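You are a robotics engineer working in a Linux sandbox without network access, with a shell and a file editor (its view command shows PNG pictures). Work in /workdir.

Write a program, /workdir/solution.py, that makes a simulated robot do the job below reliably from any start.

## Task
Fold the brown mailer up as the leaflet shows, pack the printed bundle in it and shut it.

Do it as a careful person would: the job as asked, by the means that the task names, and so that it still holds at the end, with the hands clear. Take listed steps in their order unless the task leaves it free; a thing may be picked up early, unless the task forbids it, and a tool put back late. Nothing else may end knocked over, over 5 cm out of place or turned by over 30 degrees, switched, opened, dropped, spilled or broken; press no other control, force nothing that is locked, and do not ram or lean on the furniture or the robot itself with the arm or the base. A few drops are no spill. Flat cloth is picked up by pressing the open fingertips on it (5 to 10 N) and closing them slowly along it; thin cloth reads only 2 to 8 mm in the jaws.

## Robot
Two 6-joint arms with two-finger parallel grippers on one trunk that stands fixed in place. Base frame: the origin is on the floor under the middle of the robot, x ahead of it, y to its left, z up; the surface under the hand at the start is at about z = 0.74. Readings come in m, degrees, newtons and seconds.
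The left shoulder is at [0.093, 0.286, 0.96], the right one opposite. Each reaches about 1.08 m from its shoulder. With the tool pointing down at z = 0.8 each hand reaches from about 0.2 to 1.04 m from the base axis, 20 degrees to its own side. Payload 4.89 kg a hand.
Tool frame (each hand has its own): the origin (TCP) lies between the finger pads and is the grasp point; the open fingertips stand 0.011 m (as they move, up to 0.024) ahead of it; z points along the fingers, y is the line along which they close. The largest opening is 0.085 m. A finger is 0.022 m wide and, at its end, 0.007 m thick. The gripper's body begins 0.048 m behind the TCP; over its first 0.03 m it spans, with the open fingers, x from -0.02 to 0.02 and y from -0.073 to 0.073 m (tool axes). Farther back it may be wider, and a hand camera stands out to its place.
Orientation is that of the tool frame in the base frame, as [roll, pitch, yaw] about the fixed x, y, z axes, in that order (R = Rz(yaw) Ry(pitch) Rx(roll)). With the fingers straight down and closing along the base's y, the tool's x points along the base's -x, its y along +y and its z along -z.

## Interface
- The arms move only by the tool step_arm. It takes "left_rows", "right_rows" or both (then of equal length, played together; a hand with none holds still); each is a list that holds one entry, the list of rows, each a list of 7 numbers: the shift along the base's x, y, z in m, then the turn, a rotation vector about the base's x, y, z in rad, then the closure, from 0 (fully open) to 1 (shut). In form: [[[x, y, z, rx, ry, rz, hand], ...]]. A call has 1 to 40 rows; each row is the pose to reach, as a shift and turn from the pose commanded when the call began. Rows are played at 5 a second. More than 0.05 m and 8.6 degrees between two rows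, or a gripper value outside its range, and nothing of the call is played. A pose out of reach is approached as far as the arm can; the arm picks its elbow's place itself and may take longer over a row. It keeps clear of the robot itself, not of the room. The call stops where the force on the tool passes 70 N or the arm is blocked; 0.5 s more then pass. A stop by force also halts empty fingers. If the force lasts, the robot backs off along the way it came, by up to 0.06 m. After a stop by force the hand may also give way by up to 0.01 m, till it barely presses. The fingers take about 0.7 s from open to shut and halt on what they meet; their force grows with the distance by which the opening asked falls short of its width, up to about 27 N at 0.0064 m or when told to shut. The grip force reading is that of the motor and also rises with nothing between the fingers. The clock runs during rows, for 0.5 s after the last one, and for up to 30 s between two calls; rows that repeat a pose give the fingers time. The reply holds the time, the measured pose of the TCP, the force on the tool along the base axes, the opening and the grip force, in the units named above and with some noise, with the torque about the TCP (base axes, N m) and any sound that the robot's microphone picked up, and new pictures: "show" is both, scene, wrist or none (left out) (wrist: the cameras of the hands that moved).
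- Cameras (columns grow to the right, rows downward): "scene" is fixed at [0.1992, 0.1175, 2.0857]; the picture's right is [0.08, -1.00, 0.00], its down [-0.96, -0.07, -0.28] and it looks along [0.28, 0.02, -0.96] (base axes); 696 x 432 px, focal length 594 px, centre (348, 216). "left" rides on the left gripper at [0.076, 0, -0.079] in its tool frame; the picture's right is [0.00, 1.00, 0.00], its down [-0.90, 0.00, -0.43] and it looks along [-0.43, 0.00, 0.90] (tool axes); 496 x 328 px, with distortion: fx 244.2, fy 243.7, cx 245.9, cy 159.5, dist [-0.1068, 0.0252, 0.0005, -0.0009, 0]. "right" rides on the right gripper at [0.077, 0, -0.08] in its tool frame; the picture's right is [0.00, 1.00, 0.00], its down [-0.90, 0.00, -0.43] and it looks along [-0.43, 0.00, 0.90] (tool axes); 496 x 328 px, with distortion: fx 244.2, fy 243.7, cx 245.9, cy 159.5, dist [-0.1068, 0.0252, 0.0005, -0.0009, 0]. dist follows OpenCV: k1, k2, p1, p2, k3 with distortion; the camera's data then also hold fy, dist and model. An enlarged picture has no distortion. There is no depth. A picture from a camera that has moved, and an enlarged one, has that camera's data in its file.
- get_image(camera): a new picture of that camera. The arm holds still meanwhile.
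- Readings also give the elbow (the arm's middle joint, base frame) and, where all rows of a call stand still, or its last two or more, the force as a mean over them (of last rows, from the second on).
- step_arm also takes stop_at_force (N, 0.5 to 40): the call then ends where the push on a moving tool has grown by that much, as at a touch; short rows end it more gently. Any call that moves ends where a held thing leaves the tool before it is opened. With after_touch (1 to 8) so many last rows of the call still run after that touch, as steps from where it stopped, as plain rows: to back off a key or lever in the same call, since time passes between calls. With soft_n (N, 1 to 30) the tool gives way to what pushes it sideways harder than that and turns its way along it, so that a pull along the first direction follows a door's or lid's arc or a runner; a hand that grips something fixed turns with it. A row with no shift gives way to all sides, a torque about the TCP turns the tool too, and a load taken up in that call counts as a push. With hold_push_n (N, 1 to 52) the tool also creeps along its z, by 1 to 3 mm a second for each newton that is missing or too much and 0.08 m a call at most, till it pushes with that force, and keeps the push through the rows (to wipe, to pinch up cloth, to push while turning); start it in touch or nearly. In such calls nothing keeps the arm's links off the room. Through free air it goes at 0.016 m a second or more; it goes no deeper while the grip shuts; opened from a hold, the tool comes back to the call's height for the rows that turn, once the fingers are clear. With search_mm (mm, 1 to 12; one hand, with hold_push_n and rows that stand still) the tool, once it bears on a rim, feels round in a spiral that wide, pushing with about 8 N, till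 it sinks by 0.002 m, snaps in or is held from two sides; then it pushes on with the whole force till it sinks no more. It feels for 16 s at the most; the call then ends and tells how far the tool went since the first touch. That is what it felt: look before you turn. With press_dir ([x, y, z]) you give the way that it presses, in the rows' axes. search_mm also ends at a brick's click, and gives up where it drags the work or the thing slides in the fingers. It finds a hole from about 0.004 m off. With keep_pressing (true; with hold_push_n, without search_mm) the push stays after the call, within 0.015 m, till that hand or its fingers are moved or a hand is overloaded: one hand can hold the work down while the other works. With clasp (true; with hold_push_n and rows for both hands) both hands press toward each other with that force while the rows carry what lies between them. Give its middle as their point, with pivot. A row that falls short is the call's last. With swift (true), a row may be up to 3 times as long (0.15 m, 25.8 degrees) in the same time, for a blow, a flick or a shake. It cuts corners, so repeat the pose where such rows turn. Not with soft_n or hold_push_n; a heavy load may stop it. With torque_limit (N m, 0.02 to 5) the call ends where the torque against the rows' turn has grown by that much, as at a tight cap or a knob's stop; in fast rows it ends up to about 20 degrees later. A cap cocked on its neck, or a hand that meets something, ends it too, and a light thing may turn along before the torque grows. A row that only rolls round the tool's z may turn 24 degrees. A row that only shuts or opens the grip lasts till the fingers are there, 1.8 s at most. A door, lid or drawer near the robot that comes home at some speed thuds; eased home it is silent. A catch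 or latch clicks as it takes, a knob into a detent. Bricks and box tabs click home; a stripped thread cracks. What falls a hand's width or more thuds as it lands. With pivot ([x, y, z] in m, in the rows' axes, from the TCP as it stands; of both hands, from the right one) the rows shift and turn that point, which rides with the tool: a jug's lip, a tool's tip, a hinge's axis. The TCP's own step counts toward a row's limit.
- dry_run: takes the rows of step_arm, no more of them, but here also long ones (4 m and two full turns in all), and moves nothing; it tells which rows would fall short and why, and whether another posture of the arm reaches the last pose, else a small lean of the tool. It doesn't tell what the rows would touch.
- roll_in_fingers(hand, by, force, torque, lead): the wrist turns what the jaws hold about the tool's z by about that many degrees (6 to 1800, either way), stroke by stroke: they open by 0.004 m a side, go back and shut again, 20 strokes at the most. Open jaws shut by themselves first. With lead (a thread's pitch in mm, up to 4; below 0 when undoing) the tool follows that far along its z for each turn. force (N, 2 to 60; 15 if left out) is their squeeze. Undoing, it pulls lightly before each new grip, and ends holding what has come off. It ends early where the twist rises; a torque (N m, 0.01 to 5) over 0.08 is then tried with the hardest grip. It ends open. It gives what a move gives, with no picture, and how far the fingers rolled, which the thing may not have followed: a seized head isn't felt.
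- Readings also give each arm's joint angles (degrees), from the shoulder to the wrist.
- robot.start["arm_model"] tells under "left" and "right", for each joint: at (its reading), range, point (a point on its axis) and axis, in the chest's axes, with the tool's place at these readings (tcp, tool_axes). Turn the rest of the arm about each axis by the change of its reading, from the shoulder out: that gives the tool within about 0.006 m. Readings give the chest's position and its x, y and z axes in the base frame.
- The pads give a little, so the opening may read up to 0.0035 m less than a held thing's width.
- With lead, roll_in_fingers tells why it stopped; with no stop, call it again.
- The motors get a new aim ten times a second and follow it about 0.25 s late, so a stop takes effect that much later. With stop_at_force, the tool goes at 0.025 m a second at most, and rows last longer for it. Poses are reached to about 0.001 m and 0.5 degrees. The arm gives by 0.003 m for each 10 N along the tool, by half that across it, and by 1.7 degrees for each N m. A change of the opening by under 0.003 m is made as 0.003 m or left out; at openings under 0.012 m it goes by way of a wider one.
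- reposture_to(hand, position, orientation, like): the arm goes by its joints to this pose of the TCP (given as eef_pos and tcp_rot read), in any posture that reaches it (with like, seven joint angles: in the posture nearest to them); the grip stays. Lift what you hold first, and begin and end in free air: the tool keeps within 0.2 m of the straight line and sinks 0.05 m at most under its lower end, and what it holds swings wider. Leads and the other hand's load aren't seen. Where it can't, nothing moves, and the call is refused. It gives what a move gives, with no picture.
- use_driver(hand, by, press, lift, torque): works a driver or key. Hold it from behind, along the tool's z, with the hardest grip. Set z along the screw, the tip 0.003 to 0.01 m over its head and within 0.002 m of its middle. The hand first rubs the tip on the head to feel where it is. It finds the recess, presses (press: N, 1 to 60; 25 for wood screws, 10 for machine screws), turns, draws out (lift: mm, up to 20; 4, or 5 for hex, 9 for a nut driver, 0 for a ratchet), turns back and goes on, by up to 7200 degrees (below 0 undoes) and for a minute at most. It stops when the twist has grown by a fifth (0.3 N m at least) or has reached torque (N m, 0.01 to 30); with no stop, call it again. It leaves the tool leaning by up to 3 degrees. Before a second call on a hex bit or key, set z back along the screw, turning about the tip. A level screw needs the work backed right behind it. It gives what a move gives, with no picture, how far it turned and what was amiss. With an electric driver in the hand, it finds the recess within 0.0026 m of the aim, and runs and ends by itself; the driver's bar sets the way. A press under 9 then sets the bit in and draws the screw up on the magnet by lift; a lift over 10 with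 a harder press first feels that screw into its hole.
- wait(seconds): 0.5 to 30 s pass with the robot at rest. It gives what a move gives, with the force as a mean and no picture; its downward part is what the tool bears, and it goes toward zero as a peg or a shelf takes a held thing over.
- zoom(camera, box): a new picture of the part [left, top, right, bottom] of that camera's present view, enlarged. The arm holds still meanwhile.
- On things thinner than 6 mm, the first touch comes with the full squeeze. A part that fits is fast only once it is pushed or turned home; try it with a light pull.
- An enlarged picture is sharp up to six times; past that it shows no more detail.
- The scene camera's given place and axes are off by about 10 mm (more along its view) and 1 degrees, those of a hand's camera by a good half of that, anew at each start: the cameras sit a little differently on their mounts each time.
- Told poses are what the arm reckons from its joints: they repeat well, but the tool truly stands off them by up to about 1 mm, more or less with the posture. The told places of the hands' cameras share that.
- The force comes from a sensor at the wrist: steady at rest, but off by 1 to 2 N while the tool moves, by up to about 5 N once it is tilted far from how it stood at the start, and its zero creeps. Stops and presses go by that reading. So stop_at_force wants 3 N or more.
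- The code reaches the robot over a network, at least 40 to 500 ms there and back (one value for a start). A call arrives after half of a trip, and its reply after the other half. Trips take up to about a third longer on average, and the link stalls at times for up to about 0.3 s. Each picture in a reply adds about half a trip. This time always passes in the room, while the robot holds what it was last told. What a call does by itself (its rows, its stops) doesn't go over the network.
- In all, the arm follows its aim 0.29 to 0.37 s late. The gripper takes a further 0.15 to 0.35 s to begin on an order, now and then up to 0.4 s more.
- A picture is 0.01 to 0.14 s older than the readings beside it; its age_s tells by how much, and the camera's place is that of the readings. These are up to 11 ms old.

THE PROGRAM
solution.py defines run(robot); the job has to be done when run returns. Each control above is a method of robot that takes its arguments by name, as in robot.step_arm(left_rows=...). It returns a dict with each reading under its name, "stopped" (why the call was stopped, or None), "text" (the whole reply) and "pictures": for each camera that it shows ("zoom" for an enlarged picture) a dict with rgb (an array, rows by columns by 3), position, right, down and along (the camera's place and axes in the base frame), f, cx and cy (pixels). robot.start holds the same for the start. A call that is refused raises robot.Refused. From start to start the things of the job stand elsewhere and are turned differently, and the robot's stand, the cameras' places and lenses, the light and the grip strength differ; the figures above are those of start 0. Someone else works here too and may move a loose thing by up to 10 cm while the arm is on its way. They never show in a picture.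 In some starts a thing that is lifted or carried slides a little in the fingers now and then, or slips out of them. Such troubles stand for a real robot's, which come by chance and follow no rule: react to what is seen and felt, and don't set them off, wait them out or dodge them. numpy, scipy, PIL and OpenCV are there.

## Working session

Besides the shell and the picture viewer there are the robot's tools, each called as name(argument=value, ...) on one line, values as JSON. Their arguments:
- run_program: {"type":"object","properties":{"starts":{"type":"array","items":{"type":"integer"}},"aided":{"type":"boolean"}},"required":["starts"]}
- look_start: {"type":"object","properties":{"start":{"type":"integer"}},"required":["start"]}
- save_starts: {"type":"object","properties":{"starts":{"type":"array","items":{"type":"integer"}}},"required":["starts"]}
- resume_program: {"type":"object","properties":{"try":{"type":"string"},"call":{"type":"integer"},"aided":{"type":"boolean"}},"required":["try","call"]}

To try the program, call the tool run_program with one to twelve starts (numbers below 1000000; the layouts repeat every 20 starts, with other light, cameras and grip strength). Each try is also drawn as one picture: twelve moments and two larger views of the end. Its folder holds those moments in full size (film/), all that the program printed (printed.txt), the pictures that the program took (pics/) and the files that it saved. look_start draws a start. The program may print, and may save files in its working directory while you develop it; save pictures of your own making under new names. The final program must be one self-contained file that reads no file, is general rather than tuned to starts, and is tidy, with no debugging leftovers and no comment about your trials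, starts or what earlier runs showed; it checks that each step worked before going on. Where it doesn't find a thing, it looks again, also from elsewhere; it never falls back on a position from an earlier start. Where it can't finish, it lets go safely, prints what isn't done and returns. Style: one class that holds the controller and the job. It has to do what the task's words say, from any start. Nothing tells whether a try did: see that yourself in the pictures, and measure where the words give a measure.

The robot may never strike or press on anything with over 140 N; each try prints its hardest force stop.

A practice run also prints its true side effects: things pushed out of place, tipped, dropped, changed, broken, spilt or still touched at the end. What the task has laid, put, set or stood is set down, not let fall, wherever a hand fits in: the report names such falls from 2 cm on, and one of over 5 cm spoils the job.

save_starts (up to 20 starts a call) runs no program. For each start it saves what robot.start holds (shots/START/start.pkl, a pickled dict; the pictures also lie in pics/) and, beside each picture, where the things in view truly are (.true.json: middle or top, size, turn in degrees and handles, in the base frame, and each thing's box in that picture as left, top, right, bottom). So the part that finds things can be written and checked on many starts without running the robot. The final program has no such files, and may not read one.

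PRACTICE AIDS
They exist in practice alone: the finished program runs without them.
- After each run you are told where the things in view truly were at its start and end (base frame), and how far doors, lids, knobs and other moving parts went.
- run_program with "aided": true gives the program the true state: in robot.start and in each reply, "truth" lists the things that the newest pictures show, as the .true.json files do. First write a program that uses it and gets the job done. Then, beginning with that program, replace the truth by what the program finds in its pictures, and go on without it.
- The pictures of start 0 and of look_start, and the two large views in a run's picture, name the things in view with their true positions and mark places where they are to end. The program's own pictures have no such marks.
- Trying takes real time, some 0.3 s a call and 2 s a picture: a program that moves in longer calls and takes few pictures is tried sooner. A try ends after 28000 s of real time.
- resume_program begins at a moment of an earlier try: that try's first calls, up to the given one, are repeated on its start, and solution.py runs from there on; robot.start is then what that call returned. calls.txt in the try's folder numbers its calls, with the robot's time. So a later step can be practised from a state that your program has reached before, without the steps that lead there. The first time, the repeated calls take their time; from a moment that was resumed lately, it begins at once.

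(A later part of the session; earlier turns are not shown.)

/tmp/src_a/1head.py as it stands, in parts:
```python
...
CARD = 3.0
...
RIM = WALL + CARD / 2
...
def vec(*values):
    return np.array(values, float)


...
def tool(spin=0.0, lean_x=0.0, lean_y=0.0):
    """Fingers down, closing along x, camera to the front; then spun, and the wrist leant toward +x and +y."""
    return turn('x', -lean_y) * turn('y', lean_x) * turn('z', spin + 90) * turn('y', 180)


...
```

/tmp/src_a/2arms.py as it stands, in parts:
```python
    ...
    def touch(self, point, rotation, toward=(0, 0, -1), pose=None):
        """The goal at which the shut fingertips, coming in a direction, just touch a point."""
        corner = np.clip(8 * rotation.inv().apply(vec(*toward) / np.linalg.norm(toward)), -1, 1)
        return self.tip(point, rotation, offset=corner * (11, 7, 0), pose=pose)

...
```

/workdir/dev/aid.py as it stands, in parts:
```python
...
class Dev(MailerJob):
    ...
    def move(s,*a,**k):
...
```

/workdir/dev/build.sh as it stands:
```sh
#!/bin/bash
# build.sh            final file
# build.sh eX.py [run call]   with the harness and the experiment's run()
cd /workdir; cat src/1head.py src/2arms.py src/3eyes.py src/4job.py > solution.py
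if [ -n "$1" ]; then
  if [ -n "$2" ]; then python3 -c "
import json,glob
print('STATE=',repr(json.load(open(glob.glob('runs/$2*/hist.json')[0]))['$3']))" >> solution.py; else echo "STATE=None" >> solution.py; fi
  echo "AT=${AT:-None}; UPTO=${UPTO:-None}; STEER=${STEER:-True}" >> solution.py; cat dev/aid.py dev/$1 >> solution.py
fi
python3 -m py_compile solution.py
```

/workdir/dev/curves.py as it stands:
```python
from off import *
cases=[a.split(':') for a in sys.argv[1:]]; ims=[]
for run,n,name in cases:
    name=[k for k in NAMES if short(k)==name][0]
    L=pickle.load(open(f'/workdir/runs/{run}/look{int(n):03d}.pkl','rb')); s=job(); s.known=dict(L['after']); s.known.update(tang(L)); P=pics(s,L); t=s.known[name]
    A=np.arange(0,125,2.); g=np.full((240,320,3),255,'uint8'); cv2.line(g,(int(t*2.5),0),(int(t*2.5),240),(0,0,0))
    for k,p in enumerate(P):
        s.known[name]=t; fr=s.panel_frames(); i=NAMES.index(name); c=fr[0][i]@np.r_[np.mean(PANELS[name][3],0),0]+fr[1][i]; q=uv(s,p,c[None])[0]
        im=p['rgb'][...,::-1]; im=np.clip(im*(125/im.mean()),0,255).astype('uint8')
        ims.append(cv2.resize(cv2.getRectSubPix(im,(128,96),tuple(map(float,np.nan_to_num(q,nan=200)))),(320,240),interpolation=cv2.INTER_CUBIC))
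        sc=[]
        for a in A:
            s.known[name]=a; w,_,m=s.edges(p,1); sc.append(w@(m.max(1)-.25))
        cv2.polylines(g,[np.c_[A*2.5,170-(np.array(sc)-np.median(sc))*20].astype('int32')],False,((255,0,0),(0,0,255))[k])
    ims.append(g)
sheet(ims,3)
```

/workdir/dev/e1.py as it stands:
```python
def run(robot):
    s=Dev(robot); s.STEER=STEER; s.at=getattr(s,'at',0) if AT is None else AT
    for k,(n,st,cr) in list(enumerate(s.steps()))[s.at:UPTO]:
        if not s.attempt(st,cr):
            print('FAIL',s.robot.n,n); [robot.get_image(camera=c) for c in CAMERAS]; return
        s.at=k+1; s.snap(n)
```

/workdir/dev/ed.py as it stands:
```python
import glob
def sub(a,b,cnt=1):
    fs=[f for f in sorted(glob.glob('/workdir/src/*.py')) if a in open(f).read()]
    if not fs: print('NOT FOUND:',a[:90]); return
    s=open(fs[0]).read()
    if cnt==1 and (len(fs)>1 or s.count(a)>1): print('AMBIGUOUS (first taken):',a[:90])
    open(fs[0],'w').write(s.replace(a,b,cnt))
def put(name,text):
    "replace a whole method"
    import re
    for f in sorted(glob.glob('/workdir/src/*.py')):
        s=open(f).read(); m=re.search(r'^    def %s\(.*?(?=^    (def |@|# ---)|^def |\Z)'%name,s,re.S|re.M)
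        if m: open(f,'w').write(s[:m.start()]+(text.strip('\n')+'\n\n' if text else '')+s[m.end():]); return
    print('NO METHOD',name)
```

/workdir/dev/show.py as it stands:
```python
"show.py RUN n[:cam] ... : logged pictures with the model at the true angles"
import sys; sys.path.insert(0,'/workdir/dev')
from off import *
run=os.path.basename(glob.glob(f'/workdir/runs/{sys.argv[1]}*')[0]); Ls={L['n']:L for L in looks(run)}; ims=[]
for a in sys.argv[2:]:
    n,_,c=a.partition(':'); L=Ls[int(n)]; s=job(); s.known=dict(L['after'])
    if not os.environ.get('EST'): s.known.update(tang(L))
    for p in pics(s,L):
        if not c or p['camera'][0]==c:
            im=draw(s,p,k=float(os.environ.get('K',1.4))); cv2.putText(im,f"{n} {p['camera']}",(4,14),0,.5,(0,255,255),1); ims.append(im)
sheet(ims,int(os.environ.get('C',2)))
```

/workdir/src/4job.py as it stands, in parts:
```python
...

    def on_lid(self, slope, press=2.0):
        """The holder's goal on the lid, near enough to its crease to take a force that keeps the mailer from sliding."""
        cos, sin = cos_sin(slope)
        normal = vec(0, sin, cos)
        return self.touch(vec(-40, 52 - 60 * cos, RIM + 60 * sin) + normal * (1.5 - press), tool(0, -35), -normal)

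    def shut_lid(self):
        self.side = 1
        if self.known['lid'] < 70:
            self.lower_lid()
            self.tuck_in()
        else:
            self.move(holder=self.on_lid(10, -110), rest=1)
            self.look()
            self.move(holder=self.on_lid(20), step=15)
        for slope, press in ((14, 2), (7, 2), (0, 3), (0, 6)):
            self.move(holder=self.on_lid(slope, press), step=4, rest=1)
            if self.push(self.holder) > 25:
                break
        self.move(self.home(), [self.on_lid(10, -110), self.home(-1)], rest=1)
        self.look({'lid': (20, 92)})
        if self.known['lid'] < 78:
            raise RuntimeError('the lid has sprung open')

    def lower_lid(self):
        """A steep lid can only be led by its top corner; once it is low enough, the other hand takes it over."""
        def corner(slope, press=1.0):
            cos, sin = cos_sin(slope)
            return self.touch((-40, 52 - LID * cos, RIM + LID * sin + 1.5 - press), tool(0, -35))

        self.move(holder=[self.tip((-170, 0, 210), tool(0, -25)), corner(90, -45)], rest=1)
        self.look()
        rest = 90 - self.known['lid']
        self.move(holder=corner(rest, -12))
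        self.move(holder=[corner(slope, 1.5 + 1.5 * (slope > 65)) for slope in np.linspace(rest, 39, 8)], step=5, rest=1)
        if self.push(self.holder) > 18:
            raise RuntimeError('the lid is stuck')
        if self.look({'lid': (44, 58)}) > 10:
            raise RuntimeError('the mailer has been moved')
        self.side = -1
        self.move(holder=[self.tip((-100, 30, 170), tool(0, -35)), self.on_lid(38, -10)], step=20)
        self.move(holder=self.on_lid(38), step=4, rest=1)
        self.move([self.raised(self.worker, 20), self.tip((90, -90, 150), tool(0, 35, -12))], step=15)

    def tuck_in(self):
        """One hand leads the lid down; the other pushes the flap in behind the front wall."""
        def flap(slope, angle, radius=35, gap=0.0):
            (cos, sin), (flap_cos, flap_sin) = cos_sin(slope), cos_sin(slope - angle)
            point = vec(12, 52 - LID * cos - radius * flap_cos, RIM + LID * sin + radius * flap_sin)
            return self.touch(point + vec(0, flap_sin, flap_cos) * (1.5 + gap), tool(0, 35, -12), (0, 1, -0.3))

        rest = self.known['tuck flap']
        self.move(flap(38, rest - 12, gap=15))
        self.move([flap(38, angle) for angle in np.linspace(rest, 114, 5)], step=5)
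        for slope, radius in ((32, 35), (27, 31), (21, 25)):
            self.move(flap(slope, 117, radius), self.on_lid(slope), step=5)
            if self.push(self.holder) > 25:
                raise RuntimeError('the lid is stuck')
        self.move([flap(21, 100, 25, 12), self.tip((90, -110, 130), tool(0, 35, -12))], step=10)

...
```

resume_program(try="063_start10", call=328, aided=true)

```text
start 10: the program ran to its end; ended at 686 s after 23 calls; force stops 0; side effects: none; picture: runs/066_start10/film.png
truly, at the start (base frame, m): brown mailer middle [0.398, 0.033, 0.741], turned -107.0 degrees; printed bundle middle [0.458, -0.286, 0.766], turned -139.0 degrees; brown mailer inside top [0.401, 0.032, 0.743], turned -107.0 degrees; mailer leaflet middle [0.836, 0.121, 0.873], turned -107.0 degrees; bundle board middle [0.458, -0.286, 0.743], turned 131.0 degrees; brown mailer right lid wing middle [0.506, -0.142, 0.741], turned to 0.0 degrees (shut 90.0, open 0.0); brown mailer right back ear middle [0.427, -0.129, 0.741], turned to 0.0 degrees (shut 90.0, open 0.0); brown mailer left lid wing middle [0.586, 0.116, 0.741], turned to 0.0 degrees (shut 90.0, open 0.0); brown mailer right inner wall middle [0.335, -0.17, 0.741], turned to 0.0 degrees (shut 90.0, open 0.0); brown mailer left back ear middle [0.514, 0.15, 0.741], turned to 0.0 degrees (shut 90.0, open 0.0); brown mailer right wall top middle [0.343, -0.142, 0.741], turned to 0.0 degrees (shut 90.0, open 0.0); brown mailer right outer wall middle [0.352, -0.114, 0.741], turned to -0.0 degrees (shut 90.0, open 0.0); brown mailer left inner wall middle [0.461, 0.237, 0.741], turned to 0.0 degrees (shut 90.0, open 0.0); brown mailer lid middle [0.545, -0.012, 0.741],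 turned to -0.0 degrees (shut 90.0, open 0.0); brown mailer tuck flap middle [0.615, -0.034, 0.741], turned to -0.0 degrees (shut 90.0, open 0.0); brown mailer left wall top middle [0.452, 0.209, 0.741], turned to 0.0 degrees (shut 90.0, open 0.0)
truly, at the end (base frame, m): brown mailer left wall top middle [0.474, 0.318, 0.794], turned to 94.8 degrees (shut 90.0, open 0.0); brown mailer right wall top middle [0.468, 0.07, 0.794], turned to 93.9 degrees (shut 90.0, open 0.0); brown mailer left lid wing middle [0.473, 0.31, 0.775], turned to 88.7 degrees (shut 90.0, open 0.0); brown mailer right lid wing middle [0.468, 0.078, 0.775], turned to 88.7 degrees (shut 90.0, open 0.0); brown mailer left outer wall middle [0.474, 0.322, 0.768], turned to 89.5 degrees (shut 90.0, open 0.0); brown mailer right outer wall middle [0.468, 0.067, 0.768], turned to 89.5 degrees (shut 90.0, open 0.0); brown mailer left inner wall middle [0.474, 0.314, 0.768], turned to 84.4 degrees (shut 90.0, open 0.0); brown mailer right inner wall middle [0.468, 0.074, 0.768], turned to 85.3 degrees (shut 90.0, open 0.0); brown mailer lid middle [0.471, 0.194, 0.794], turned to 88.9 degrees (shut 90.0, open 0.0); brown mailer back wall middle [0.522, 0.193, 0.768], turned to 91.4 degrees (shut 90.0, open 0.0); brown mailer tuck flap middle [0.422, 0.195, 0.771], turned to 90.7 degrees (shut 90.0, open 0.0); brown mailer front wall middle [0.419, 0.195, 0.768], turned to 89.0 degrees (shut 90.0, open 0.0); bundle board middle [0.458, -0.286, 0.743], turned 131.0 degrees; mailer leaflet middle [0.836, 0.121, 0.873], turned -107.0 degrees
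truly, parts that move: brown mailer right lid wing turns from 90 (shut) to 0 (open) degrees: 0 at the start, 0 to 88.7 on the way, 88.7 at the end; brown mailer right back ear turns from 90 (shut) to 0 (open) degrees: 0 at the start, 0 to 0 on the way, 0 at the end; brown mailer left lid wing turns from 90 (shut) to 0 (open) degrees: 0 at the start, 0 to 88.7 on the way, 88.7 at the end; brown mailer right inner wall turns from 90 (shut) to 0 (open) degrees: 0 at the start, 0 to 85.3 on the way, 85.3 at the end; brown mailer left back ear turns from 90 (shut) to 0 (open) degrees: 0 at the start, 0 to 0 on the way, 0 at the end; brown mailer right wall top turns from 90 (shut) to 0 (open) degrees: 0 at the start, 0 to 94 on the way, 93.9 at the end; brown mailer right outer wall turns from 90 (shut) to 0 (open) degrees: -0 at the start, -0 to 89.5 on the way, 89.5 at the end; brown mailer left inner wall turns from 90 (shut) to 0 (open) degrees: 0 at the start, 0 to 84.5 on the way, 84.4 at the end
  [329 z204 1N L-1 TF82 d1]  [332 z171 2N L-1 TF82 d0]  [333 z123 7N L48 TF82 d3] @335 L 48/48 
  [336 z105 1N L48 TF82 d0]  [337 z95 2N L49 TF82 d0]  [338 z96 4N L47 TF82 d-1]  [339 z96 4N L47 TF82 d-2]  [340 z95 2N L47 TF116 d-2]  [341 z91 3N L53 TF120 d-2]  [342 z88 7N L56 TF119 d-2]  [343 z83 8N L61 TF119 d-2]  [344 z82 6N L63 TF104 d-2]  [345 z74 6N L71 TF102 d-2]  [346 z67 5N L78 TF99 d-2]  [347 z59 6N L87 TF93 d-8]  [348 z57 7N L89 TF90 d-8]  [349 z200 1N L89 TF91 d-8] @351 L 85/89  moved 9 -> [470.5 194.8 -91.4]
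== shut the lid @351 t=686
```

```bash
cd /workdir
PYTHONPATH=dev python3 - <<'E'
from ed import *
sub("def on_lid(self, slope, press=2.0):","def on_lid(self, slope, press=6.0):")
sub("""        normal = vec(0, sin, cos)
        return self.touch(vec(-40, 52 - 60 * cos, RIM + 60 * sin) + normal * (1.5 - press), tool(0, -35), -normal)""",
"""        above = CARD / 2 - press
        return self.touch((-40, 52 - 60 * cos + above * sin, RIM + 60 * sin + above * cos), tool(0, -35), (0, -1, -1))""")
sub("for slope, press in ((14, 2), (7, 2), (0, 3), (0, 6)):","for slope, press in ((14, 6), (7, 6), (0, 7), (0, 11)):")
sub("self.move(flap(slope, 117, radius), self.on_lid(slope), step=5)","self.move(flap(slope, 115, radius), self.on_lid(slope), step=5)")
sub("self.move([flap(38, angle) for angle in np.linspace(rest, 114, 5)], step=5)","self.move([flap(38, angle) for angle in np.linspace(rest, 113, 5)], step=5)")
sub("corner(slope, 1.5 + 1.5 * (slope > 65))","corner(slope, 3)")
E
STEER=False dev/build.sh e1.py
```

```text
(no output)
```

run_program(starts=[1,2,3,6], aided=true)

```text
start 1: the program ran to its end; ended at 755 s after 357 calls; force stops 0; side effects: none; picture: runs/067_start1/film.png
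truly, at the start (base frame, m): brown mailer middle [0.385, 0.17, 0.741], turned -106.0 degrees; printed bundle middle [0.39, -0.163, 0.766], turned 17.0 degrees; brown mailer inside top [0.389, 0.169, 0.743], turned -106.0 degrees; brown mailer right lid wing middle [0.497, -0.003, 0.741], turned to 0.0 degrees (shut 90.0, open 0.0); bundle board middle [0.39, -0.163, 0.743], turned -73.0 degrees; brown mailer right back ear middle [0.419, 0.008, 0.741], turned to 0.0 degrees (shut 90.0, open 0.0); brown mailer right inner wall middle [0.327, -0.035, 0.741], turned to 0.0 degrees (shut 90.0, open 0.0); brown mailer left inner wall middle [0.444, 0.375, 0.741], turned to 0.0 degrees (shut 90.0, open 0.0); brown mailer tuck flap middle [0.604, 0.107, 0.741], turned to -0.0 degrees (shut 90.0, open 0.0); brown mailer right wall top middle [0.335, -0.007, 0.741], turned to 0.0 degrees (shut 90.0, open 0.0); brown mailer left back ear middle [0.499, 0.29, 0.741], turned to 0.0 degrees (shut 90.0, open 0.0); brown mailer right outer wall middle [0.343, 0.022, 0.741], turned to -0.0 degrees (shut 90.0, open 0.0); brown mailer left wall top middle [0.436, 0.347, 0.741], turned to 0.0 degrees (shut 90.0, open 0.0); brown mailer left lid wing middle [0.572, 0.257, 0.741], turned to 0.0 degrees (shut 90.0, open 0.0); brown mailer lid middle [0.534, 0.128, 0.741], turned to -0.0 degrees (shut 90.0, open 0.0); brown mailer left outer wall middle [0.428, 0.318, 0.741], turned to -0.0 degrees (shut 90.0, open 0.0)
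truly, at the end (base frame, m): brown mailer left wall top middle [0.486, 0.377, 0.794], turned to 94.7 degrees (shut 90.0, open 0.0); brown mailer right wall top middle [0.477, 0.129, 0.794], turned to 93.0 degrees (shut 90.0, open 0.0); brown mailer left outer wall middle [0.486, 0.381, 0.768], turned to 89.5 degrees (shut 90.0, open 0.0); brown mailer left lid wing middle [0.486, 0.369, 0.773], turned to 88.8 degrees (shut 90.0, open 0.0); brown mailer right lid wing middle [0.478, 0.137, 0.773], turned to 88.8 degrees (shut 90.0, open 0.0); brown mailer right outer wall middle [0.477, 0.126, 0.768], turned to 89.5 degrees (shut 90.0, open 0.0); brown mailer left inner wall middle [0.486, 0.373, 0.768], turned to 84.5 degrees (shut 90.0, open 0.0); brown mailer right inner wall middle [0.477, 0.133, 0.768], turned to 86.2 degrees (shut 90.0, open 0.0); brown mailer lid middle [0.482, 0.253, 0.792], turned to 91.2 degrees (shut 90.0, open 0.0); brown mailer back wall middle [0.532, 0.251, 0.768], turned to 91.2 degrees (shut 90.0, open 0.0); brown mailer front wall middle [0.43, 0.255, 0.768], turned to 89.2 degrees (shut 90.0, open 0.0); brown mailer tuck flap middle [0.433, 0.255, 0.767], turned to 88.3 degrees (shut 90.0, open 0.0); bundle board middle [0.39, -0.163, 0.743], turned -73.0 degrees; mailer leaflet middle [0.785, 0.135, 0.873], turned -109.0 degrees
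truly, parts that move: brown mailer right lid wing turns from 90 (shut) to 0 (open) degrees: 0 at the start, 0 to 144.5 on the way, 88.8 at the end; brown mailer right back ear turns from 90 (shut) to 0 (open) degrees: 0 at the start, -29 to 146.9 on the way, 89.4 at the end; brown mailer right inner wall turns from 90 (shut) to 0 (open) degrees: 0 at the start, -1 to 110.6 on the way, 86.2 at the end; brown mailer left inner wall turns from 90 (shut) to 0 (open) degrees: 0 at the start, -17.2 to 110 on the way, 84.5 at the end; brown mailer tuck flap turns from 90 (shut) to 0 (open) degrees: -0 at the start, -0.3 to 141.8 on the way, 88.3 at the end; brown mailer right wall top turns from 90 (shut) to 0 (open) degrees: 0 at the start, 0 to 99 on the way, 93 at the end; brown mailer left back ear turns from 90 (shut) to 0 (open) degrees: 0 at the start, -29 to 149.3 on the way, 89.5 at the end; brown mailer right outer wall turns from 90 (shut) to 0 (open) degrees: -0 at the start, -0 to 90.5 on the way, 89.5 at the end
survey err [ 0.3 -0.4 -0.1] z 740.0 [-3.   0.8 -6.8 -0.3 -0.2  0.5] [ 3.1 -3.3 -6.8 -0.8 -0.3 -0.1]
== find the blank and the bundle @15 t=17
 @25  moved 21 -> [458.5 336.4 -93.2]
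== make room for the long walls @25 t=40
 FW to 156+10s
 @48 FW 87/86 
== fold the front wall up @49 t=94
 @68 BW 19/20 
 @74 BW 18/20 
 BW to 152+15s
 @82 BW 88/88 
== fold the back wall up @83 t=190
 @93  moved 10 -> [469.6 237.8 -90. ]
== make room for the side walls @93 t=207
 @96 RFE -11/-10 RBE -15/-14 
 @101 RFE -10/-10 RBE -15/-14 
 RBE to 160+10s
 @109 RBE 88/88 
 RFE to 160+10s
 @117 RFE 83/83  moved 17 -> [473.8 255.9 -90.4]
 RFE to 172+10s
 @125 RFE 102/100 
== fold the right ears in @126 t=300
 @129 LFE -11/-10 LBE -16/-14 
 @135 LFE -10/-10 LBE -15/-14 
 LBE to 160+10s
 @143 LBE 89/89 
 LFE to 160+10s
 @151 LFE 94/91 
== fold the left ears in @152 t=368
 @163 FW 80/81 BW 84/84 
 @171 FW 85/86 BW 90/89 
 @185 LOW 33/35 
   *[197] heard: click
== lock the left side wall @201 t=466
   *[236] heard: click
== lock the right side wall @240 t=541
 @248 bundle [417.6 -74.4 -72. ] err [-0.6  0.2 -0.5  0. ] 0.23 
 @251 bundle [419. -75. -72.] err [ 0.8 -0.5 -0.5  0. ] 0.47 
 @261 bundle [ -1.4 -29.7  -0.5] err [0.7 1.  0.  0.3] 0.52 
 @270 bundle [ 0.8 -3.3 -0.5] err [0.6 0.3 0.  0. ] 0.33 
== pack the bundle @270 t=584
 LLW to 146+3s
 @285 LLW 82/82 
== fold the left lid wing @287 t=617
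 RLW to 146+3s
 @301 RLW 79/79 
 RLW to 155+3s
 @308 RLW 85/85 
== fold the right lid wing @310 t=664
 TF to 150+3s
 @325 TF 25/24 
 @332 TF 81/82 
== fold the tuck flap @334 t=712
  [335 z204 0N L-0 TF82 d0]  [338 z171 0N L-0 TF82 d1]  [339 z120 5N L49 TF82 d5] @341 L 50/49 
  [342 z105 1N L49 TF82 d0]  [343 z94 4N L52 TF82 d0]  [344 z94 4N L52 TF82 d-1]  [345 z94 4N L52 TF82 d-1]  [346 z93 4N L53 TF115 d-1]  [347 z88 5N L59 TF116 d1]  [348 z84 7N L62 TF116 d1]  [349 z80 9N L66 TF114 d1]  [350 z78 6N L68 TF103 d1]  [351 z71 6N L76 TF101 d1]  [352 z63 5N L84 TF96 d1]  [353 z56 7N L91 TF89 d1]  [354 z55 14N L91 TF88 d1]  [355 z201 1N L91 d1] @357 L 86/91!! 
== shut the lid @357 t=754

start 2: the program ran to its end; ended at 768 s after 353 calls; force stops 0; side effects: none; picture: runs/067_start2/film.png
truly, at the start (base frame, m): brown mailer middle [0.455, 0.121, 0.741], turned -119.0 degrees; printed bundle middle [0.447, -0.225, 0.766], turned 176.0 degrees; brown mailer inside top [0.459, 0.119, 0.743], turned -119.0 degrees; brown mailer left back ear middle [0.593, 0.212, 0.741], turned to 0.0 degrees (shut 90.0, open 0.0); brown mailer left inner wall middle [0.557, 0.308, 0.741], turned to 0.0 degrees (shut 90.0, open 0.0); brown mailer left wall top middle [0.543, 0.282, 0.741], turned to 0.0 degrees (shut 90.0, open 0.0); brown mailer left outer wall middle [0.529, 0.256, 0.741], turned to -0.0 degrees (shut 90.0, open 0.0); brown mailer left lid wing middle [0.656, 0.165, 0.741], turned to 0.0 degrees (shut 90.0, open 0.0); brown mailer left front ear middle [0.458, 0.286, 0.741], turned to -0.0 degrees (shut 90.0, open 0.0); brown mailer back wall middle [0.524, 0.083, 0.741], turned to -0.0 degrees (shut 90.0, open 0.0); mailer leaflet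 middle [0.826, 0.074, 0.873], turned -100.0 degrees; brown mailer lid middle [0.591, 0.047, 0.741], turned to -0.0 degrees (shut 90.0, open 0.0); brown mailer front wall middle [0.387, 0.158, 0.741], turned to 0.0 degrees (shut 90.0, open 0.0); brown mailer tuck flap middle [0.655, 0.012, 0.741], turned to -0.0 degrees (shut 90.0, open 0.0); bundle board middle [0.447, -0.225, 0.743], turned 86.0 degrees; brown mailer right lid wing middle [0.526, -0.072, 0.741], turned to 0.0 degrees (shut 90.0, open 0.0)
truly, at the end (base frame, m): brown mailer left wall top middle [0.482, 0.321, 0.794], turned to 90.8 degrees (shut 90.0, open 0.0); brown mailer right wall top middle [0.478, 0.073, 0.794], turned to 94.0 degrees (shut 90.0, open 0.0); brown mailer left lid wing middle [0.482, 0.313, 0.774], turned to 88.8 degrees (shut 90.0, open 0.0); brown mailer left outer wall middle [0.482, 0.324, 0.768], turned to 89.5 degrees (shut 90.0, open 0.0); brown mailer right outer wall middle [0.478, 0.069, 0.768], turned to 89.5 degrees (shut 90.0, open 0.0); brown mailer right lid wing middle [0.479, 0.082, 0.774], turned to 93.6 degrees (shut 90.0, open 0.0); brown mailer left inner wall middle [0.482, 0.317, 0.769], turned to 88.5 degrees (shut 90.0, open 0.0); brown mailer right inner wall middle [0.478, 0.076, 0.768], turned to 85.2 degrees (shut 90.0, open 0.0); brown mailer lid middle [0.481, 0.197, 0.793], turned to 90.7 degrees (shut 90.0, open 0.0); brown mailer back wall middle [0.531, 0.196, 0.768], turned to 91.2 degrees (shut 90.0, open 0.0); brown mailer tuck flap middle [0.431, 0.198, 0.768], turned to 88.8 degrees (shut 90.0, open 0.0); brown mailer front wall middle [0.428, 0.198, 0.768], turned to 89.3 degrees (shut 90.0, open 0.0); bundle board middle [0.447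, -0.225, 0.743], turned 86.0 degrees; mailer leaflet middle [0.826, 0.074, 0.873], turned -100.0 degrees
truly, parts that move: brown mailer left back ear turns from 90 (shut) to 0 (open) degrees: 0 at the start, -37 to 145.3 on the way, 89.4 at the end; brown mailer left inner wall turns from 90 (shut) to 0 (open) degrees: 0 at the start, -16.6 to 110.3 on the way, 88.5 at the end; brown mailer left wall top turns from 90 (shut) to 0 (open) degrees: 0 at the start, -12.9 to 98.4 on the way, 90.8 at the end; brown mailer left outer wall turns from 90 (shut) to 0 (open) degrees: -0 at the start, -0 to 90.4 on the way, 89.5 at the end; brown mailer left lid wing turns from 90 (shut) to 0 (open) degrees: 0 at the start, 0 to 145 on the way, 88.8 at the end; brown mailer left front ear turns from 90 (shut) to 0 (open) degrees: -0 at the start, -23.9 to 152 on the way, 89.4 at the end; brown mailer back wall turns from 90 (shut) to 0 (open) degrees: -0 at the start, -0 to 150.1 on the way, 91.2 at the end; brown mailer lid turns from 90 (shut) to 0 (open) degrees: -0 at the start, -3.5 to 91.5 on the way, 90.7 at the end
survey err [ 1.3  0.6 -0.4] z 740.0 [  0.6   4.8 -12.1   0.2  -0.4   0.7] [-3.3 -5.4 -0.6  0.4 -0.   0.1]
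== find the blank and the bundle @15 t=18
 @25  moved 12 -> [468.7 188.6 -94.6]
== make room for the long walls @35 t=54
 FW to 156+10s
 @58 FW 86/86  moved 6 -> [474.3 192.9 -91.1]
== fold the front wall up @59 t=107
 @78 pose err [-1.   2.6 -1. ] BW 18/19 
 @84 BW 17/19 
 BW to 152+15s
 @92 BW 89/90 
== fold the back wall up @93 t=202
== make room for the side walls @93 t=202
 @96 RFE -11/-10 RBE -18/-18 
 @101 RFE -10/-10 RBE -19/-18 
 RBE to 160+10s
 @109 RBE 87/85  moved 7 -> [475.7 197.9 -89.3]
 RFE to 160+10s
 @117 RFE 97/96 
== fold the right ears in @118 t=271
 @121 LFE -10/-10 LBE -20/-18 
 @127 LFE -9/-10 LBE -19/-18 
 LBE to 160+10s
 @135 LBE 86/86 
 LFE to 160+10s
 @143 LFE 91/90 
== fold the left ears in @144 t=341
 @155 FW 80/82 BW 87/86 
 @163 FW 85/86 BW 91/90 
 @177 LOW 32/34 
   *[188] heard: click
== lock the left side wall @192 t=436
   *[225] heard: click
== lock the right side wall @229 t=506
 @237 bundle [422.3 -32.2  86.3] err [-0.9 -1.7  0.   0. ] 0.31 
 @240 bundle [422.8 -32.2  86.3] err [-0.4 -1.7  0.   0. ] 0.59 
 @250 bundle [ -2.9 -32.1   0.3] err [ 0.  -0.6  0.  -0.6] 0.51 
 @259 bundle [ 0.  -4.  -0.7] err [-0.2  1.2 -1.   0. ] 0.32 
== pack the bundle @259 t=551
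 LLW to 146+3s
 @274 LLW 80/80 
 LLW to 154+3s
 @281 LLW 85/85 
== fold the left lid wing @283 t=600
 RLW to 146+3s
 @297 RLW 65/80!! 
 RLW to 165+30s
 @304 RLW 92/94 
== fold the right lid wing @306 t=676
 TF to 150+3s
 @321 TF 27/25 
 @328 TF 83/82 
== fold the tuck flap @330 t=725
  [331 z204 -1N L-3 TF82 d-1]  [334 z170 -1N L-3 TF82 d-0]  [335 z120 5N L50 TF83 d-0] @337 L 49/50 
  [338 z105 -1N L50 TF83 d-2]  [339 z93 2N L52 TF82 d-3]  [340 z93 2N L51 TF82 d-3]  [341 z93 3N L51 TF82 d-3]  [342 z93 2N L52 TF116 d-3]  [343 z87 2N L58 TF117 d-2]  [344 z84 5N L61 TF116 d-2]  [345 z79 7N L66 TF114 d-1]  [346 z78 4N L68 TF103 d-1]  [347 z70 3N L76 TF100 d-1]  [348 z62 4N L84 TF95 d-1]  [349 z55 5N L91 TF88 d-1]  [350 z55 13N L92 TF88 d-1]  [351 z200 -0N L91 d-1] @353 L 85/91!! 
== shut the lid @353 t=767

start 3: the program ran to its end; ended at 704 s after 340 calls; force stops 0; side effects: none; picture: runs/067_start3/film.png
truly, at the start (base frame, m): brown mailer middle [0.404, 0.228, 0.741], turned -93.0 degrees; printed bundle middle [0.434, -0.157, 0.766], turned -31.0 degrees; brown mailer inside top [0.408, 0.227, 0.743], turned -93.0 degrees; brown mailer right lid wing middle [0.551, 0.084, 0.741], turned to 0.0 degrees (shut 90.0, open 0.0); brown mailer right back ear middle [0.472, 0.077, 0.741], turned to 0.0 degrees (shut 90.0, open 0.0); brown mailer right inner wall middle [0.392, 0.015, 0.741], turned to 0.0 degrees (shut 90.0, open 0.0); brown mailer right wall top middle [0.394, 0.044, 0.741], turned to 0.0 degrees (shut 90.0, open 0.0); brown mailer right outer wall middle [0.395, 0.074, 0.741], turned to -0.0 degrees (shut 90.0, open 0.0); bundle board middle [0.434, -0.157, 0.743], turned -121.0 degrees; brown mailer left back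 ear middle [0.489, 0.369, 0.741], turned to 0.0 degrees (shut 90.0, open 0.0); brown mailer left inner wall middle [0.416, 0.44, 0.741], turned to 0.0 degrees (shut 90.0, open 0.0); brown mailer left wall top middle [0.414, 0.411, 0.741], turned to 0.0 degrees (shut 90.0, open 0.0); brown mailer left outer wall middle [0.412, 0.381, 0.741], turned to -0.0 degrees (shut 90.0, open 0.0); brown mailer left lid wing middle [0.566, 0.354, 0.741], turned to 0.0 degrees (shut 90.0, open 0.0); brown mailer lid middle [0.558, 0.219, 0.741], turned to -0.0 degrees (shut 90.0, open 0.0); brown mailer tuck flap middle [0.631, 0.215, 0.741], turned to -0.0 degrees (shut 90.0, open 0.0)
truly, at the end (base frame, m): brown mailer right wall top middle [0.477, 0.119, 0.794], turned to 94.5 degrees (shut 90.0, open 0.0); brown mailer left wall top middle [0.472, 0.368, 0.794], turned to 94.8 degrees (shut 90.0, open 0.0); brown mailer right lid wing middle [0.478, 0.127, 0.774], turned to 88.8 degrees (shut 90.0, open 0.0); brown mailer right outer wall middle [0.477, 0.116, 0.768], turned to 89.5 degrees (shut 90.0, open 0.0); brown mailer left lid wing middle [0.472, 0.36, 0.774], turned to 88.8 degrees (shut 90.0, open 0.0); brown mailer left outer wall middle [0.472, 0.371, 0.768], turned to 89.5 degrees (shut 90.0, open 0.0); brown mailer right inner wall middle [0.477, 0.123, 0.768], turned to 84.7 degrees (shut 90.0, open 0.0); brown mailer left inner wall middle [0.472, 0.364, 0.768], turned to 84.4 degrees (shut 90.0, open 0.0); brown mailer lid middle [0.475, 0.244, 0.793], turned to 90.6 degrees (shut 90.0, open 0.0); brown mailer back wall middle [0.525, 0.245, 0.768], turned to 91.2 degrees (shut 90.0, open 0.0); brown mailer tuck flap middle [0.426, 0.243, 0.768], turned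 to 88.9 degrees (shut 90.0, open 0.0); brown mailer front wall middle [0.423, 0.242, 0.768], turned to 89.3 degrees (shut 90.0, open 0.0); bundle board middle [0.434, -0.157, 0.743], turned -121.0 degrees; mailer leaflet middle [0.815, 0.279, 0.873], turned -79.0 degrees
truly, parts that move: brown mailer right lid wing turns from 90 (shut) to 0 (open) degrees: 0 at the start, 0 to 142.8 on the way, 88.8 at the end; brown mailer right back ear turns from 90 (shut) to 0 (open) degrees: 0 at the start, -27.8 to 147.4 on the way, 89.4 at the end; brown mailer right inner wall turns from 90 (shut) to 0 (open) degrees: 0 at the start, -17.3 to 110.9 on the way, 84.7 at the end; brown mailer right wall top turns from 90 (shut) to 0 (open) degrees: 0 at the start, -12.5 to 99 on the way, 94.5 at the end; brown mailer right outer wall turns from 90 (shut) to 0 (open) degrees: -0 at the start, -0 to 90.5 on the way, 89.5 at the end; brown mailer left back ear turns from 90 (shut) to 0 (open) degrees: 0 at the start, -27.8 to 148.7 on the way, 89.4 at the end; brown mailer left inner wall turns from 90 (shut) to 0 (open) degrees: 0 at the start, -17.1 to 110.7 on the way, 84.4 at the end; brown mailer left wall top turns from 90 (shut) to 0 (open) degrees: 0 at the start, -13 to 99.1 on the way, 94.8 at the end
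survey err [ 0.6  0.4 -0.2] z 740.0 [-0.5  2.5 13.6 -0.1  0.1  0.7] [-0.5  1.3  5.5 -0.2  0.5 -0. ]
== find the blank and the bundle @15 t=17
 @25  moved 8 -> [450.8 193.7 -90.1]
== make room for the long walls @25 t=36
 FW to 156+10s
 @48 FW 86/87 
== fold the front wall up @49 t=88
 @68 BW 19/19 
 @74 pose err [-2.8  0.6  0.2] BW 19/19 
 BW to 152+15s
 @82 BW 88/88 
== fold the back wall up @83 t=183
== make room for the side walls @93 t=199
 @96 RFE -13/-13 RBE -14/-13 
 @101 RFE -13/-13 RBE -14/-13 
 RBE to 160+10s
 @109 RBE 86/87 
 RFE to 160+10s
 @117 RFE 96/96 
== fold the right ears in @118 t=268
 @121 LFE -13/-13 LBE -14/-13 
 @127 LFE -12/-13 LBE -14/-13 
 LBE to 160+10s
 @135 LBE 88/88 
 LFE to 160+10s
 @143 LFE 93/92 
== fold the left ears in @144 t=336
 @155 FW 81/82 BW 84/84 
 @163 FW 86/87 BW 90/88 
 @177 LOW 33/35 
   *[188] heard: click
== lock the left side wall @192 t=431
   *[225] heard: click
== lock the right side wall @229 t=501
 @237 bundle [398.  -43.1  58.1] err [-1.4  0.6  0.   0. ] 0.34 
 @240 bundle [399.4 -42.2  58.1] err [0.  1.5 0.  0. ] 0.42 
 @250 bundle [ -0.8 -31.1   0.1] err [-0.3 -0.9  0.   1. ] 0.44 
 @259 bundle [-0.1 -3.3  0.1] err [0.2 0.7 0.  0. ] 0.33 
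== pack the bundle @259 t=547
 LLW to 146+3s
 @275 LLW 82/82 
== fold the left lid wing @277 t=581
 RLW to 146+3s
 @291 RLW 82/81 
== fold the right lid wing @293 t=613
 TF to 150+3s
 @308 TF 25/25 
 @315 TF 82/82 
== fold the tuck flap @317 t=662
  [318 z204 0N L-1 TF81 d-0]  [321 z171 1N L-1 TF81 d-0]  [322 z120 4N L49 TF83 d3] @324 L 50/49 
  [325 z104 -0N L50 TF82 d-1]  [326 z94 4N L52 TF82 d-1]  [327 z93 3N L52 TF82 d-2]  [328 z93 4N L52 TF82 d-2]  [329 z93 3N L52 TF115 d-2]  [330 z88 3N L58 TF117 d-1]  [331 z85 7N L61 TF116 d-1]  [332 z79 8N L67 TF116 d-1]  [333 z77 5N L69 TF103 d-1]  [334 z70 5N L77 TF100 d-1]  [335 z63 4N L84 TF95 d-1]  [336 z56 8N L91 TF88 d-1]  [337 z56 15N L92 TF88 d-1]  [338 z200 -0N L91 d-0] @340 L 85/91!! 
== shut the lid @340 t=703

start 6: the program ran to its end; ended at 734 s after 367 calls; force stops 0; side effects: none; picture: runs/067_start6/film.png
truly, at the start (base frame, m): brown mailer middle [0.371, 0.221, 0.741], turned -115.0 degrees; printed bundle middle [0.389, -0.19, 0.766], turned -139.0 degrees; brown mailer inside top [0.374, 0.219, 0.743], turned -115.0 degrees; brown mailer left inner wall middle [0.461, 0.414, 0.741], turned to 0.0 degrees (shut 90.0, open 0.0); brown mailer right lid wing middle [0.454, 0.033, 0.741], turned to 0.0 degrees (shut 90.0, open 0.0); brown mailer left wall top middle [0.449, 0.388, 0.741], turned to 0.0 degrees (shut 90.0, open 0.0); brown mailer tuck flap middle [0.576, 0.124, 0.741], turned to -0.0 degrees (shut 90.0, open 0.0); brown mailer left outer wall middle [0.436, 0.36, 0.741], turned to -0.0 degrees (shut 90.0, open 0.0); brown mailer left back ear middle [0.502, 0.321, 0.741], turned to 0.0 degrees (shut 90.0, open 0.0); brown mailer right back ear middle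 [0.378, 0.056, 0.741], turned to 0.0 degrees (shut 90.0, open 0.0); brown mailer lid middle [0.51, 0.155, 0.741], turned to -0.0 degrees (shut 90.0, open 0.0); bundle board middle [0.389, -0.19, 0.743], turned 131.0 degrees; brown mailer left front ear middle [0.363, 0.386, 0.741], turned to -0.0 degrees (shut 90.0, open 0.0); brown mailer left lid wing middle [0.568, 0.277, 0.741], turned to 0.0 degrees (shut 90.0, open 0.0); mailer leaflet middle [0.787, 0.2, 0.873], turned -82.0 degrees; brown mailer back wall middle [0.441, 0.188, 0.741], turned to -0.0 degrees (shut 90.0, open 0.0)
truly, at the end (base frame, m): brown mailer right wall top middle [0.469, 0.108, 0.794], turned to 92.7 degrees (shut 90.0, open 0.0); brown mailer left wall top middle [0.477, 0.356, 0.794], turned to 94.7 degrees (shut 90.0, open 0.0); brown mailer right lid wing middle [0.469, 0.116, 0.773], turned to 88.8 degrees (shut 90.0, open 0.0); brown mailer left outer wall middle [0.477, 0.36, 0.768], turned to 89.5 degrees (shut 90.0, open 0.0); brown mailer right outer wall middle [0.468, 0.105, 0.768], turned to 89.5 degrees (shut 90.0, open 0.0); brown mailer left lid wing middle [0.477, 0.349, 0.773], turned to 88.8 degrees (shut 90.0, open 0.0); brown mailer right inner wall middle [0.469, 0.112, 0.768], turned to 86.5 degrees (shut 90.0, open 0.0); brown mailer left inner wall middle [0.477, 0.353, 0.768], turned to 84.5 degrees (shut 90.0, open 0.0); brown mailer lid middle [0.473, 0.232, 0.792], turned to 91.1 degrees (shut 90.0, open 0.0); brown mailer back wall middle [0.524, 0.231, 0.768], turned to 91.2 degrees (shut 90.0, open 0.0); brown mailer tuck flap middle [0.424, 0.234, 0.767], turned to 88.4 degrees (shut 90.0, open 0.0); brown mailer front wall middle [0.421, 0.234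, 0.768], turned to 89.3 degrees (shut 90.0, open 0.0); bundle board middle [0.389, -0.19, 0.743], turned 131.0 degrees; mailer leaflet middle [0.787, 0.2, 0.873], turned -82.0 degrees
truly, parts that move: brown mailer left inner wall turns from 90 (shut) to 0 (open) degrees: 0 at the start, 0 to 109.5 on the way, 84.5 at the end; brown mailer right lid wing turns from 90 (shut) to 0 (open) degrees: 0 at the start, 0 to 147.8 on the way, 88.8 at the end; brown mailer left wall top turns from 90 (shut) to 0 (open) degrees: 0 at the start, 0 to 98.9 on the way, 94.7 at the end; brown mailer tuck flap turns from 90 (shut) to 0 (open) degrees: -0 at the start, -0.2 to 142.1 on the way, 88.4 at the end; brown mailer left outer wall turns from 90 (shut) to 0 (open) degrees: -0 at the start, -0 to 90.4 on the way, 89.5 at the end; brown mailer left back ear turns from 90 (shut) to 0 (open) degrees: 0 at the start, -27.8 to 147.4 on the way, 89.4 at the end; brown mailer right back ear turns from 90 (shut) to 0 (open) degrees: 0 at the start, -27.8 to 146.8 on the way, 89.4 at the end; brown mailer lid turns from 90 (shut) to 0 (open) degrees: -0 at the start, -1.9 to 91.4 on the way, 91.1 at the end
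survey err [-0.9  0.2 -0.1] z 740.0 [-0.6 -0.7 -9.2 -0.4 -0.2  0.5] [-5.3 -5.4  0.1 -0.  -0.4 -0.3]
== find the blank and the bundle @15 t=16
 @25  moved 15 -> [402.6 200.8 -95.5]
== make room for the long walls @35 t=51
 FW to 156+10s
 @58 FW 86/86 
== fold the front wall up @59 t=101
 @78 BW 19/19 
 @84 BW 19/19 
 BW to 152+15s
 @92 BW 88/88 
== fold the back wall up @93 t=194
 @103  moved 7 -> [465.8 230.4 -90.9]
== make room for the side walls @103 t=209
 @106 RFE -9/-9 RBE -14/-13 
 @111 RFE -9/-9 RBE -15/-13 
 RBE to 160+10s
 @119 RBE 89/88 
 RFE to 160+10s
 @127 RFE 93/92 
== fold the right ears in @128 t=277
 @131 pose err [-1.1 -2.3 -0.1] LFE -9/-9 LBE -16/-13 
 @137 LFE -8/-9 LBE -15/-13 
 LBE to 160+10s
 @145 LBE 89/88 
 LFE to 160+10s
 @153 LFE 96/91!! 
== fold the left ears in @154 t=344
 @165 FW 79/81 BW 85/84 
 @173 FW 84/86 BW 90/88 
 @187 LOW 33/33 
   *[200] heard: click
== lock the left side wall @204 t=441
   *[239] heard: click
== lock the right side wall @243 t=512
 @251 bundle [423.9 -76.1 -48.7] err [-1.  -2.1 -0.5  0. ] 0.17 
 @254 bundle [425.8 -76.1 -48.2] err [ 0.9 -2.   0.   0. ] 0.41 
 @264 bundle [ -1.  -29.7  -0.7] err [ 0.7 -1.6 -0.5 -0.6] 0.50 
 @273 bundle [-0.7 -3.3 -0.7] err [ 0.4 -1.2 -0.5  0. ] 0.28 
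== pack the bundle @273 t=553
 LLW to 146+3s
 @288 LLW 76/78 
 LLW to 159+3s
 @295 LLW 86/88 
== fold the left lid wing @297 t=600
 RLW to 146+3s
 @311 RLW 79/80 
 RLW to 155+3s
 @318 RLW 85/87 
== fold the right lid wing @320 t=645
 @327 pose err [-0.7 -2.4 -0.2] 
 TF to 150+3s
 @335 TF 26/24 
 @342 TF 81/82 
== fold the tuck flap @344 t=692
  [345 z204 -0N L-0 TF82 d2]  [348 z171 0N L-0 TF82 d2]  [349 z120 5N L49 TF82 d4] @351 L 49/49 
  [352 z105 1N L49 TF82 d1]  [353 z94 4N L51 TF82 d0]  [354 z93 4N L51 TF82 d-0]  [355 z93 4N L51 TF82 d-1]  [356 z93 2N L52 TF116 d-1]  [357 z88 4N L57 TF117 d0]  [358 z84 7N L61 TF117 d0]  [359 z79 9N L66 TF116 d0]  [360 z78 6N L68 TF104 d0]  [361 z70 5N L76 TF101 d0]  [362 z63 5N L83 TF96 d0]  [363 z55 7N L91 TF88 d0]  [364 z54 13N L91 TF88 d0]  [365 z200 0N L91 d0] @367 L 86/91!! 
== shut the lid @367 t=733
```

View /workdir/runs/067_start2/film.png

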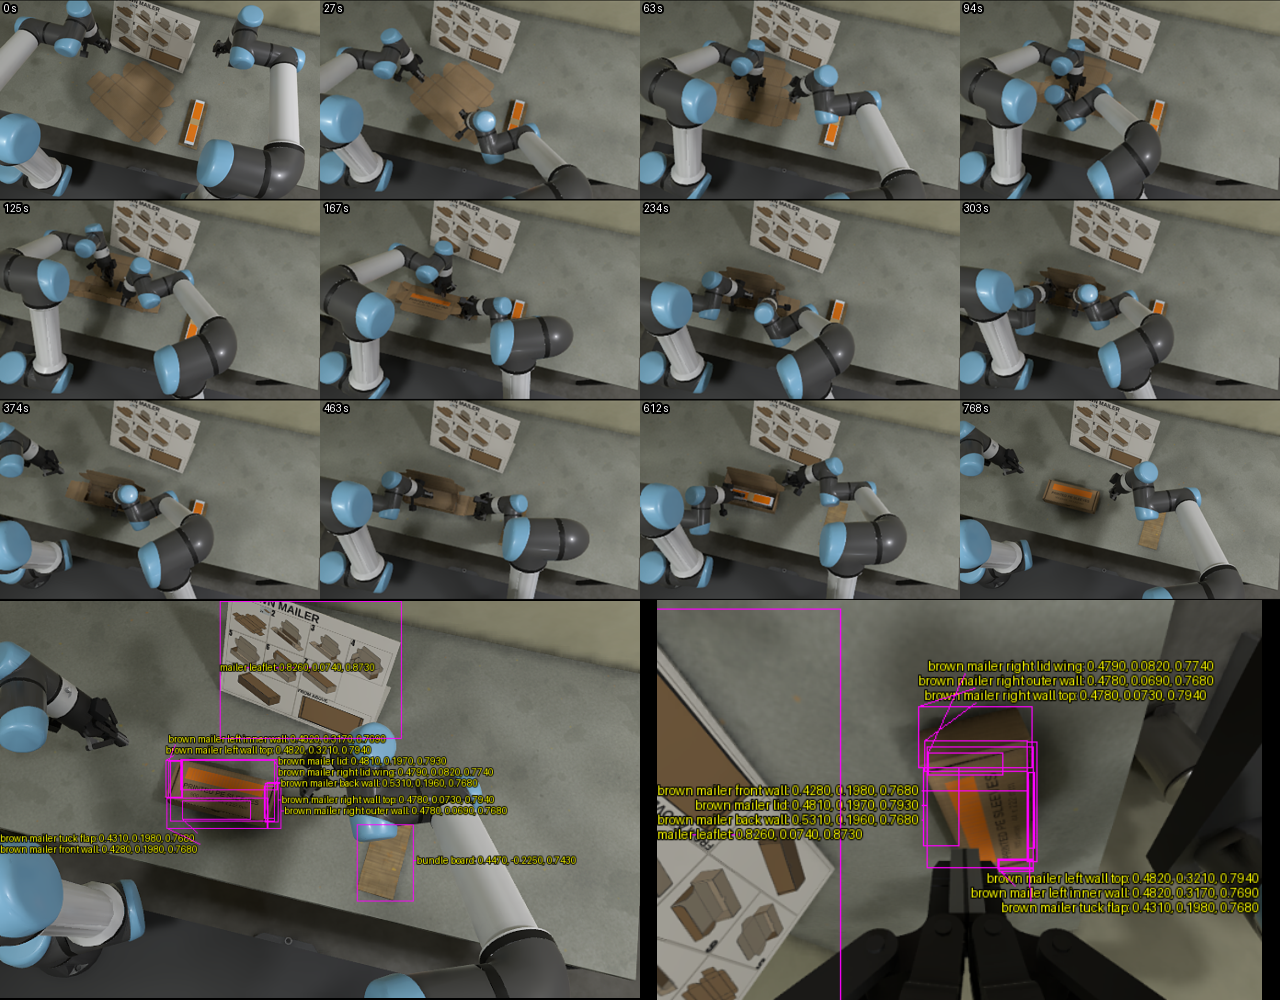

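```bash
cd /workdir
cp -r src /workdir/dev/src_067; cd dev; sed -i 's/w,_,m=s.edges(p,1); sc.append(w@(m.max(1)-.25))/w,_,m=s.edges(p,1,s.moves_with[:,i]); sc.append((m.max(1)-.25).sum())/' curves.py; python3 curves.py 067_start2:297:RLW 067_start6:288:LLW 067_start6:153:LFE; cp a.png b.png; python3 show.py 067_start2 297; python3 -c "
import cv2,numpy as np
a=cv2.imread('a.png');b=cv2.imread('b.png');b=cv2.copyMakeBorder(b,0,0,0,a.shape[1]-b.shape[1],0);cv2.imwrite('c.png',np.vstack([a,b]))"
```

```text
(no output)
```

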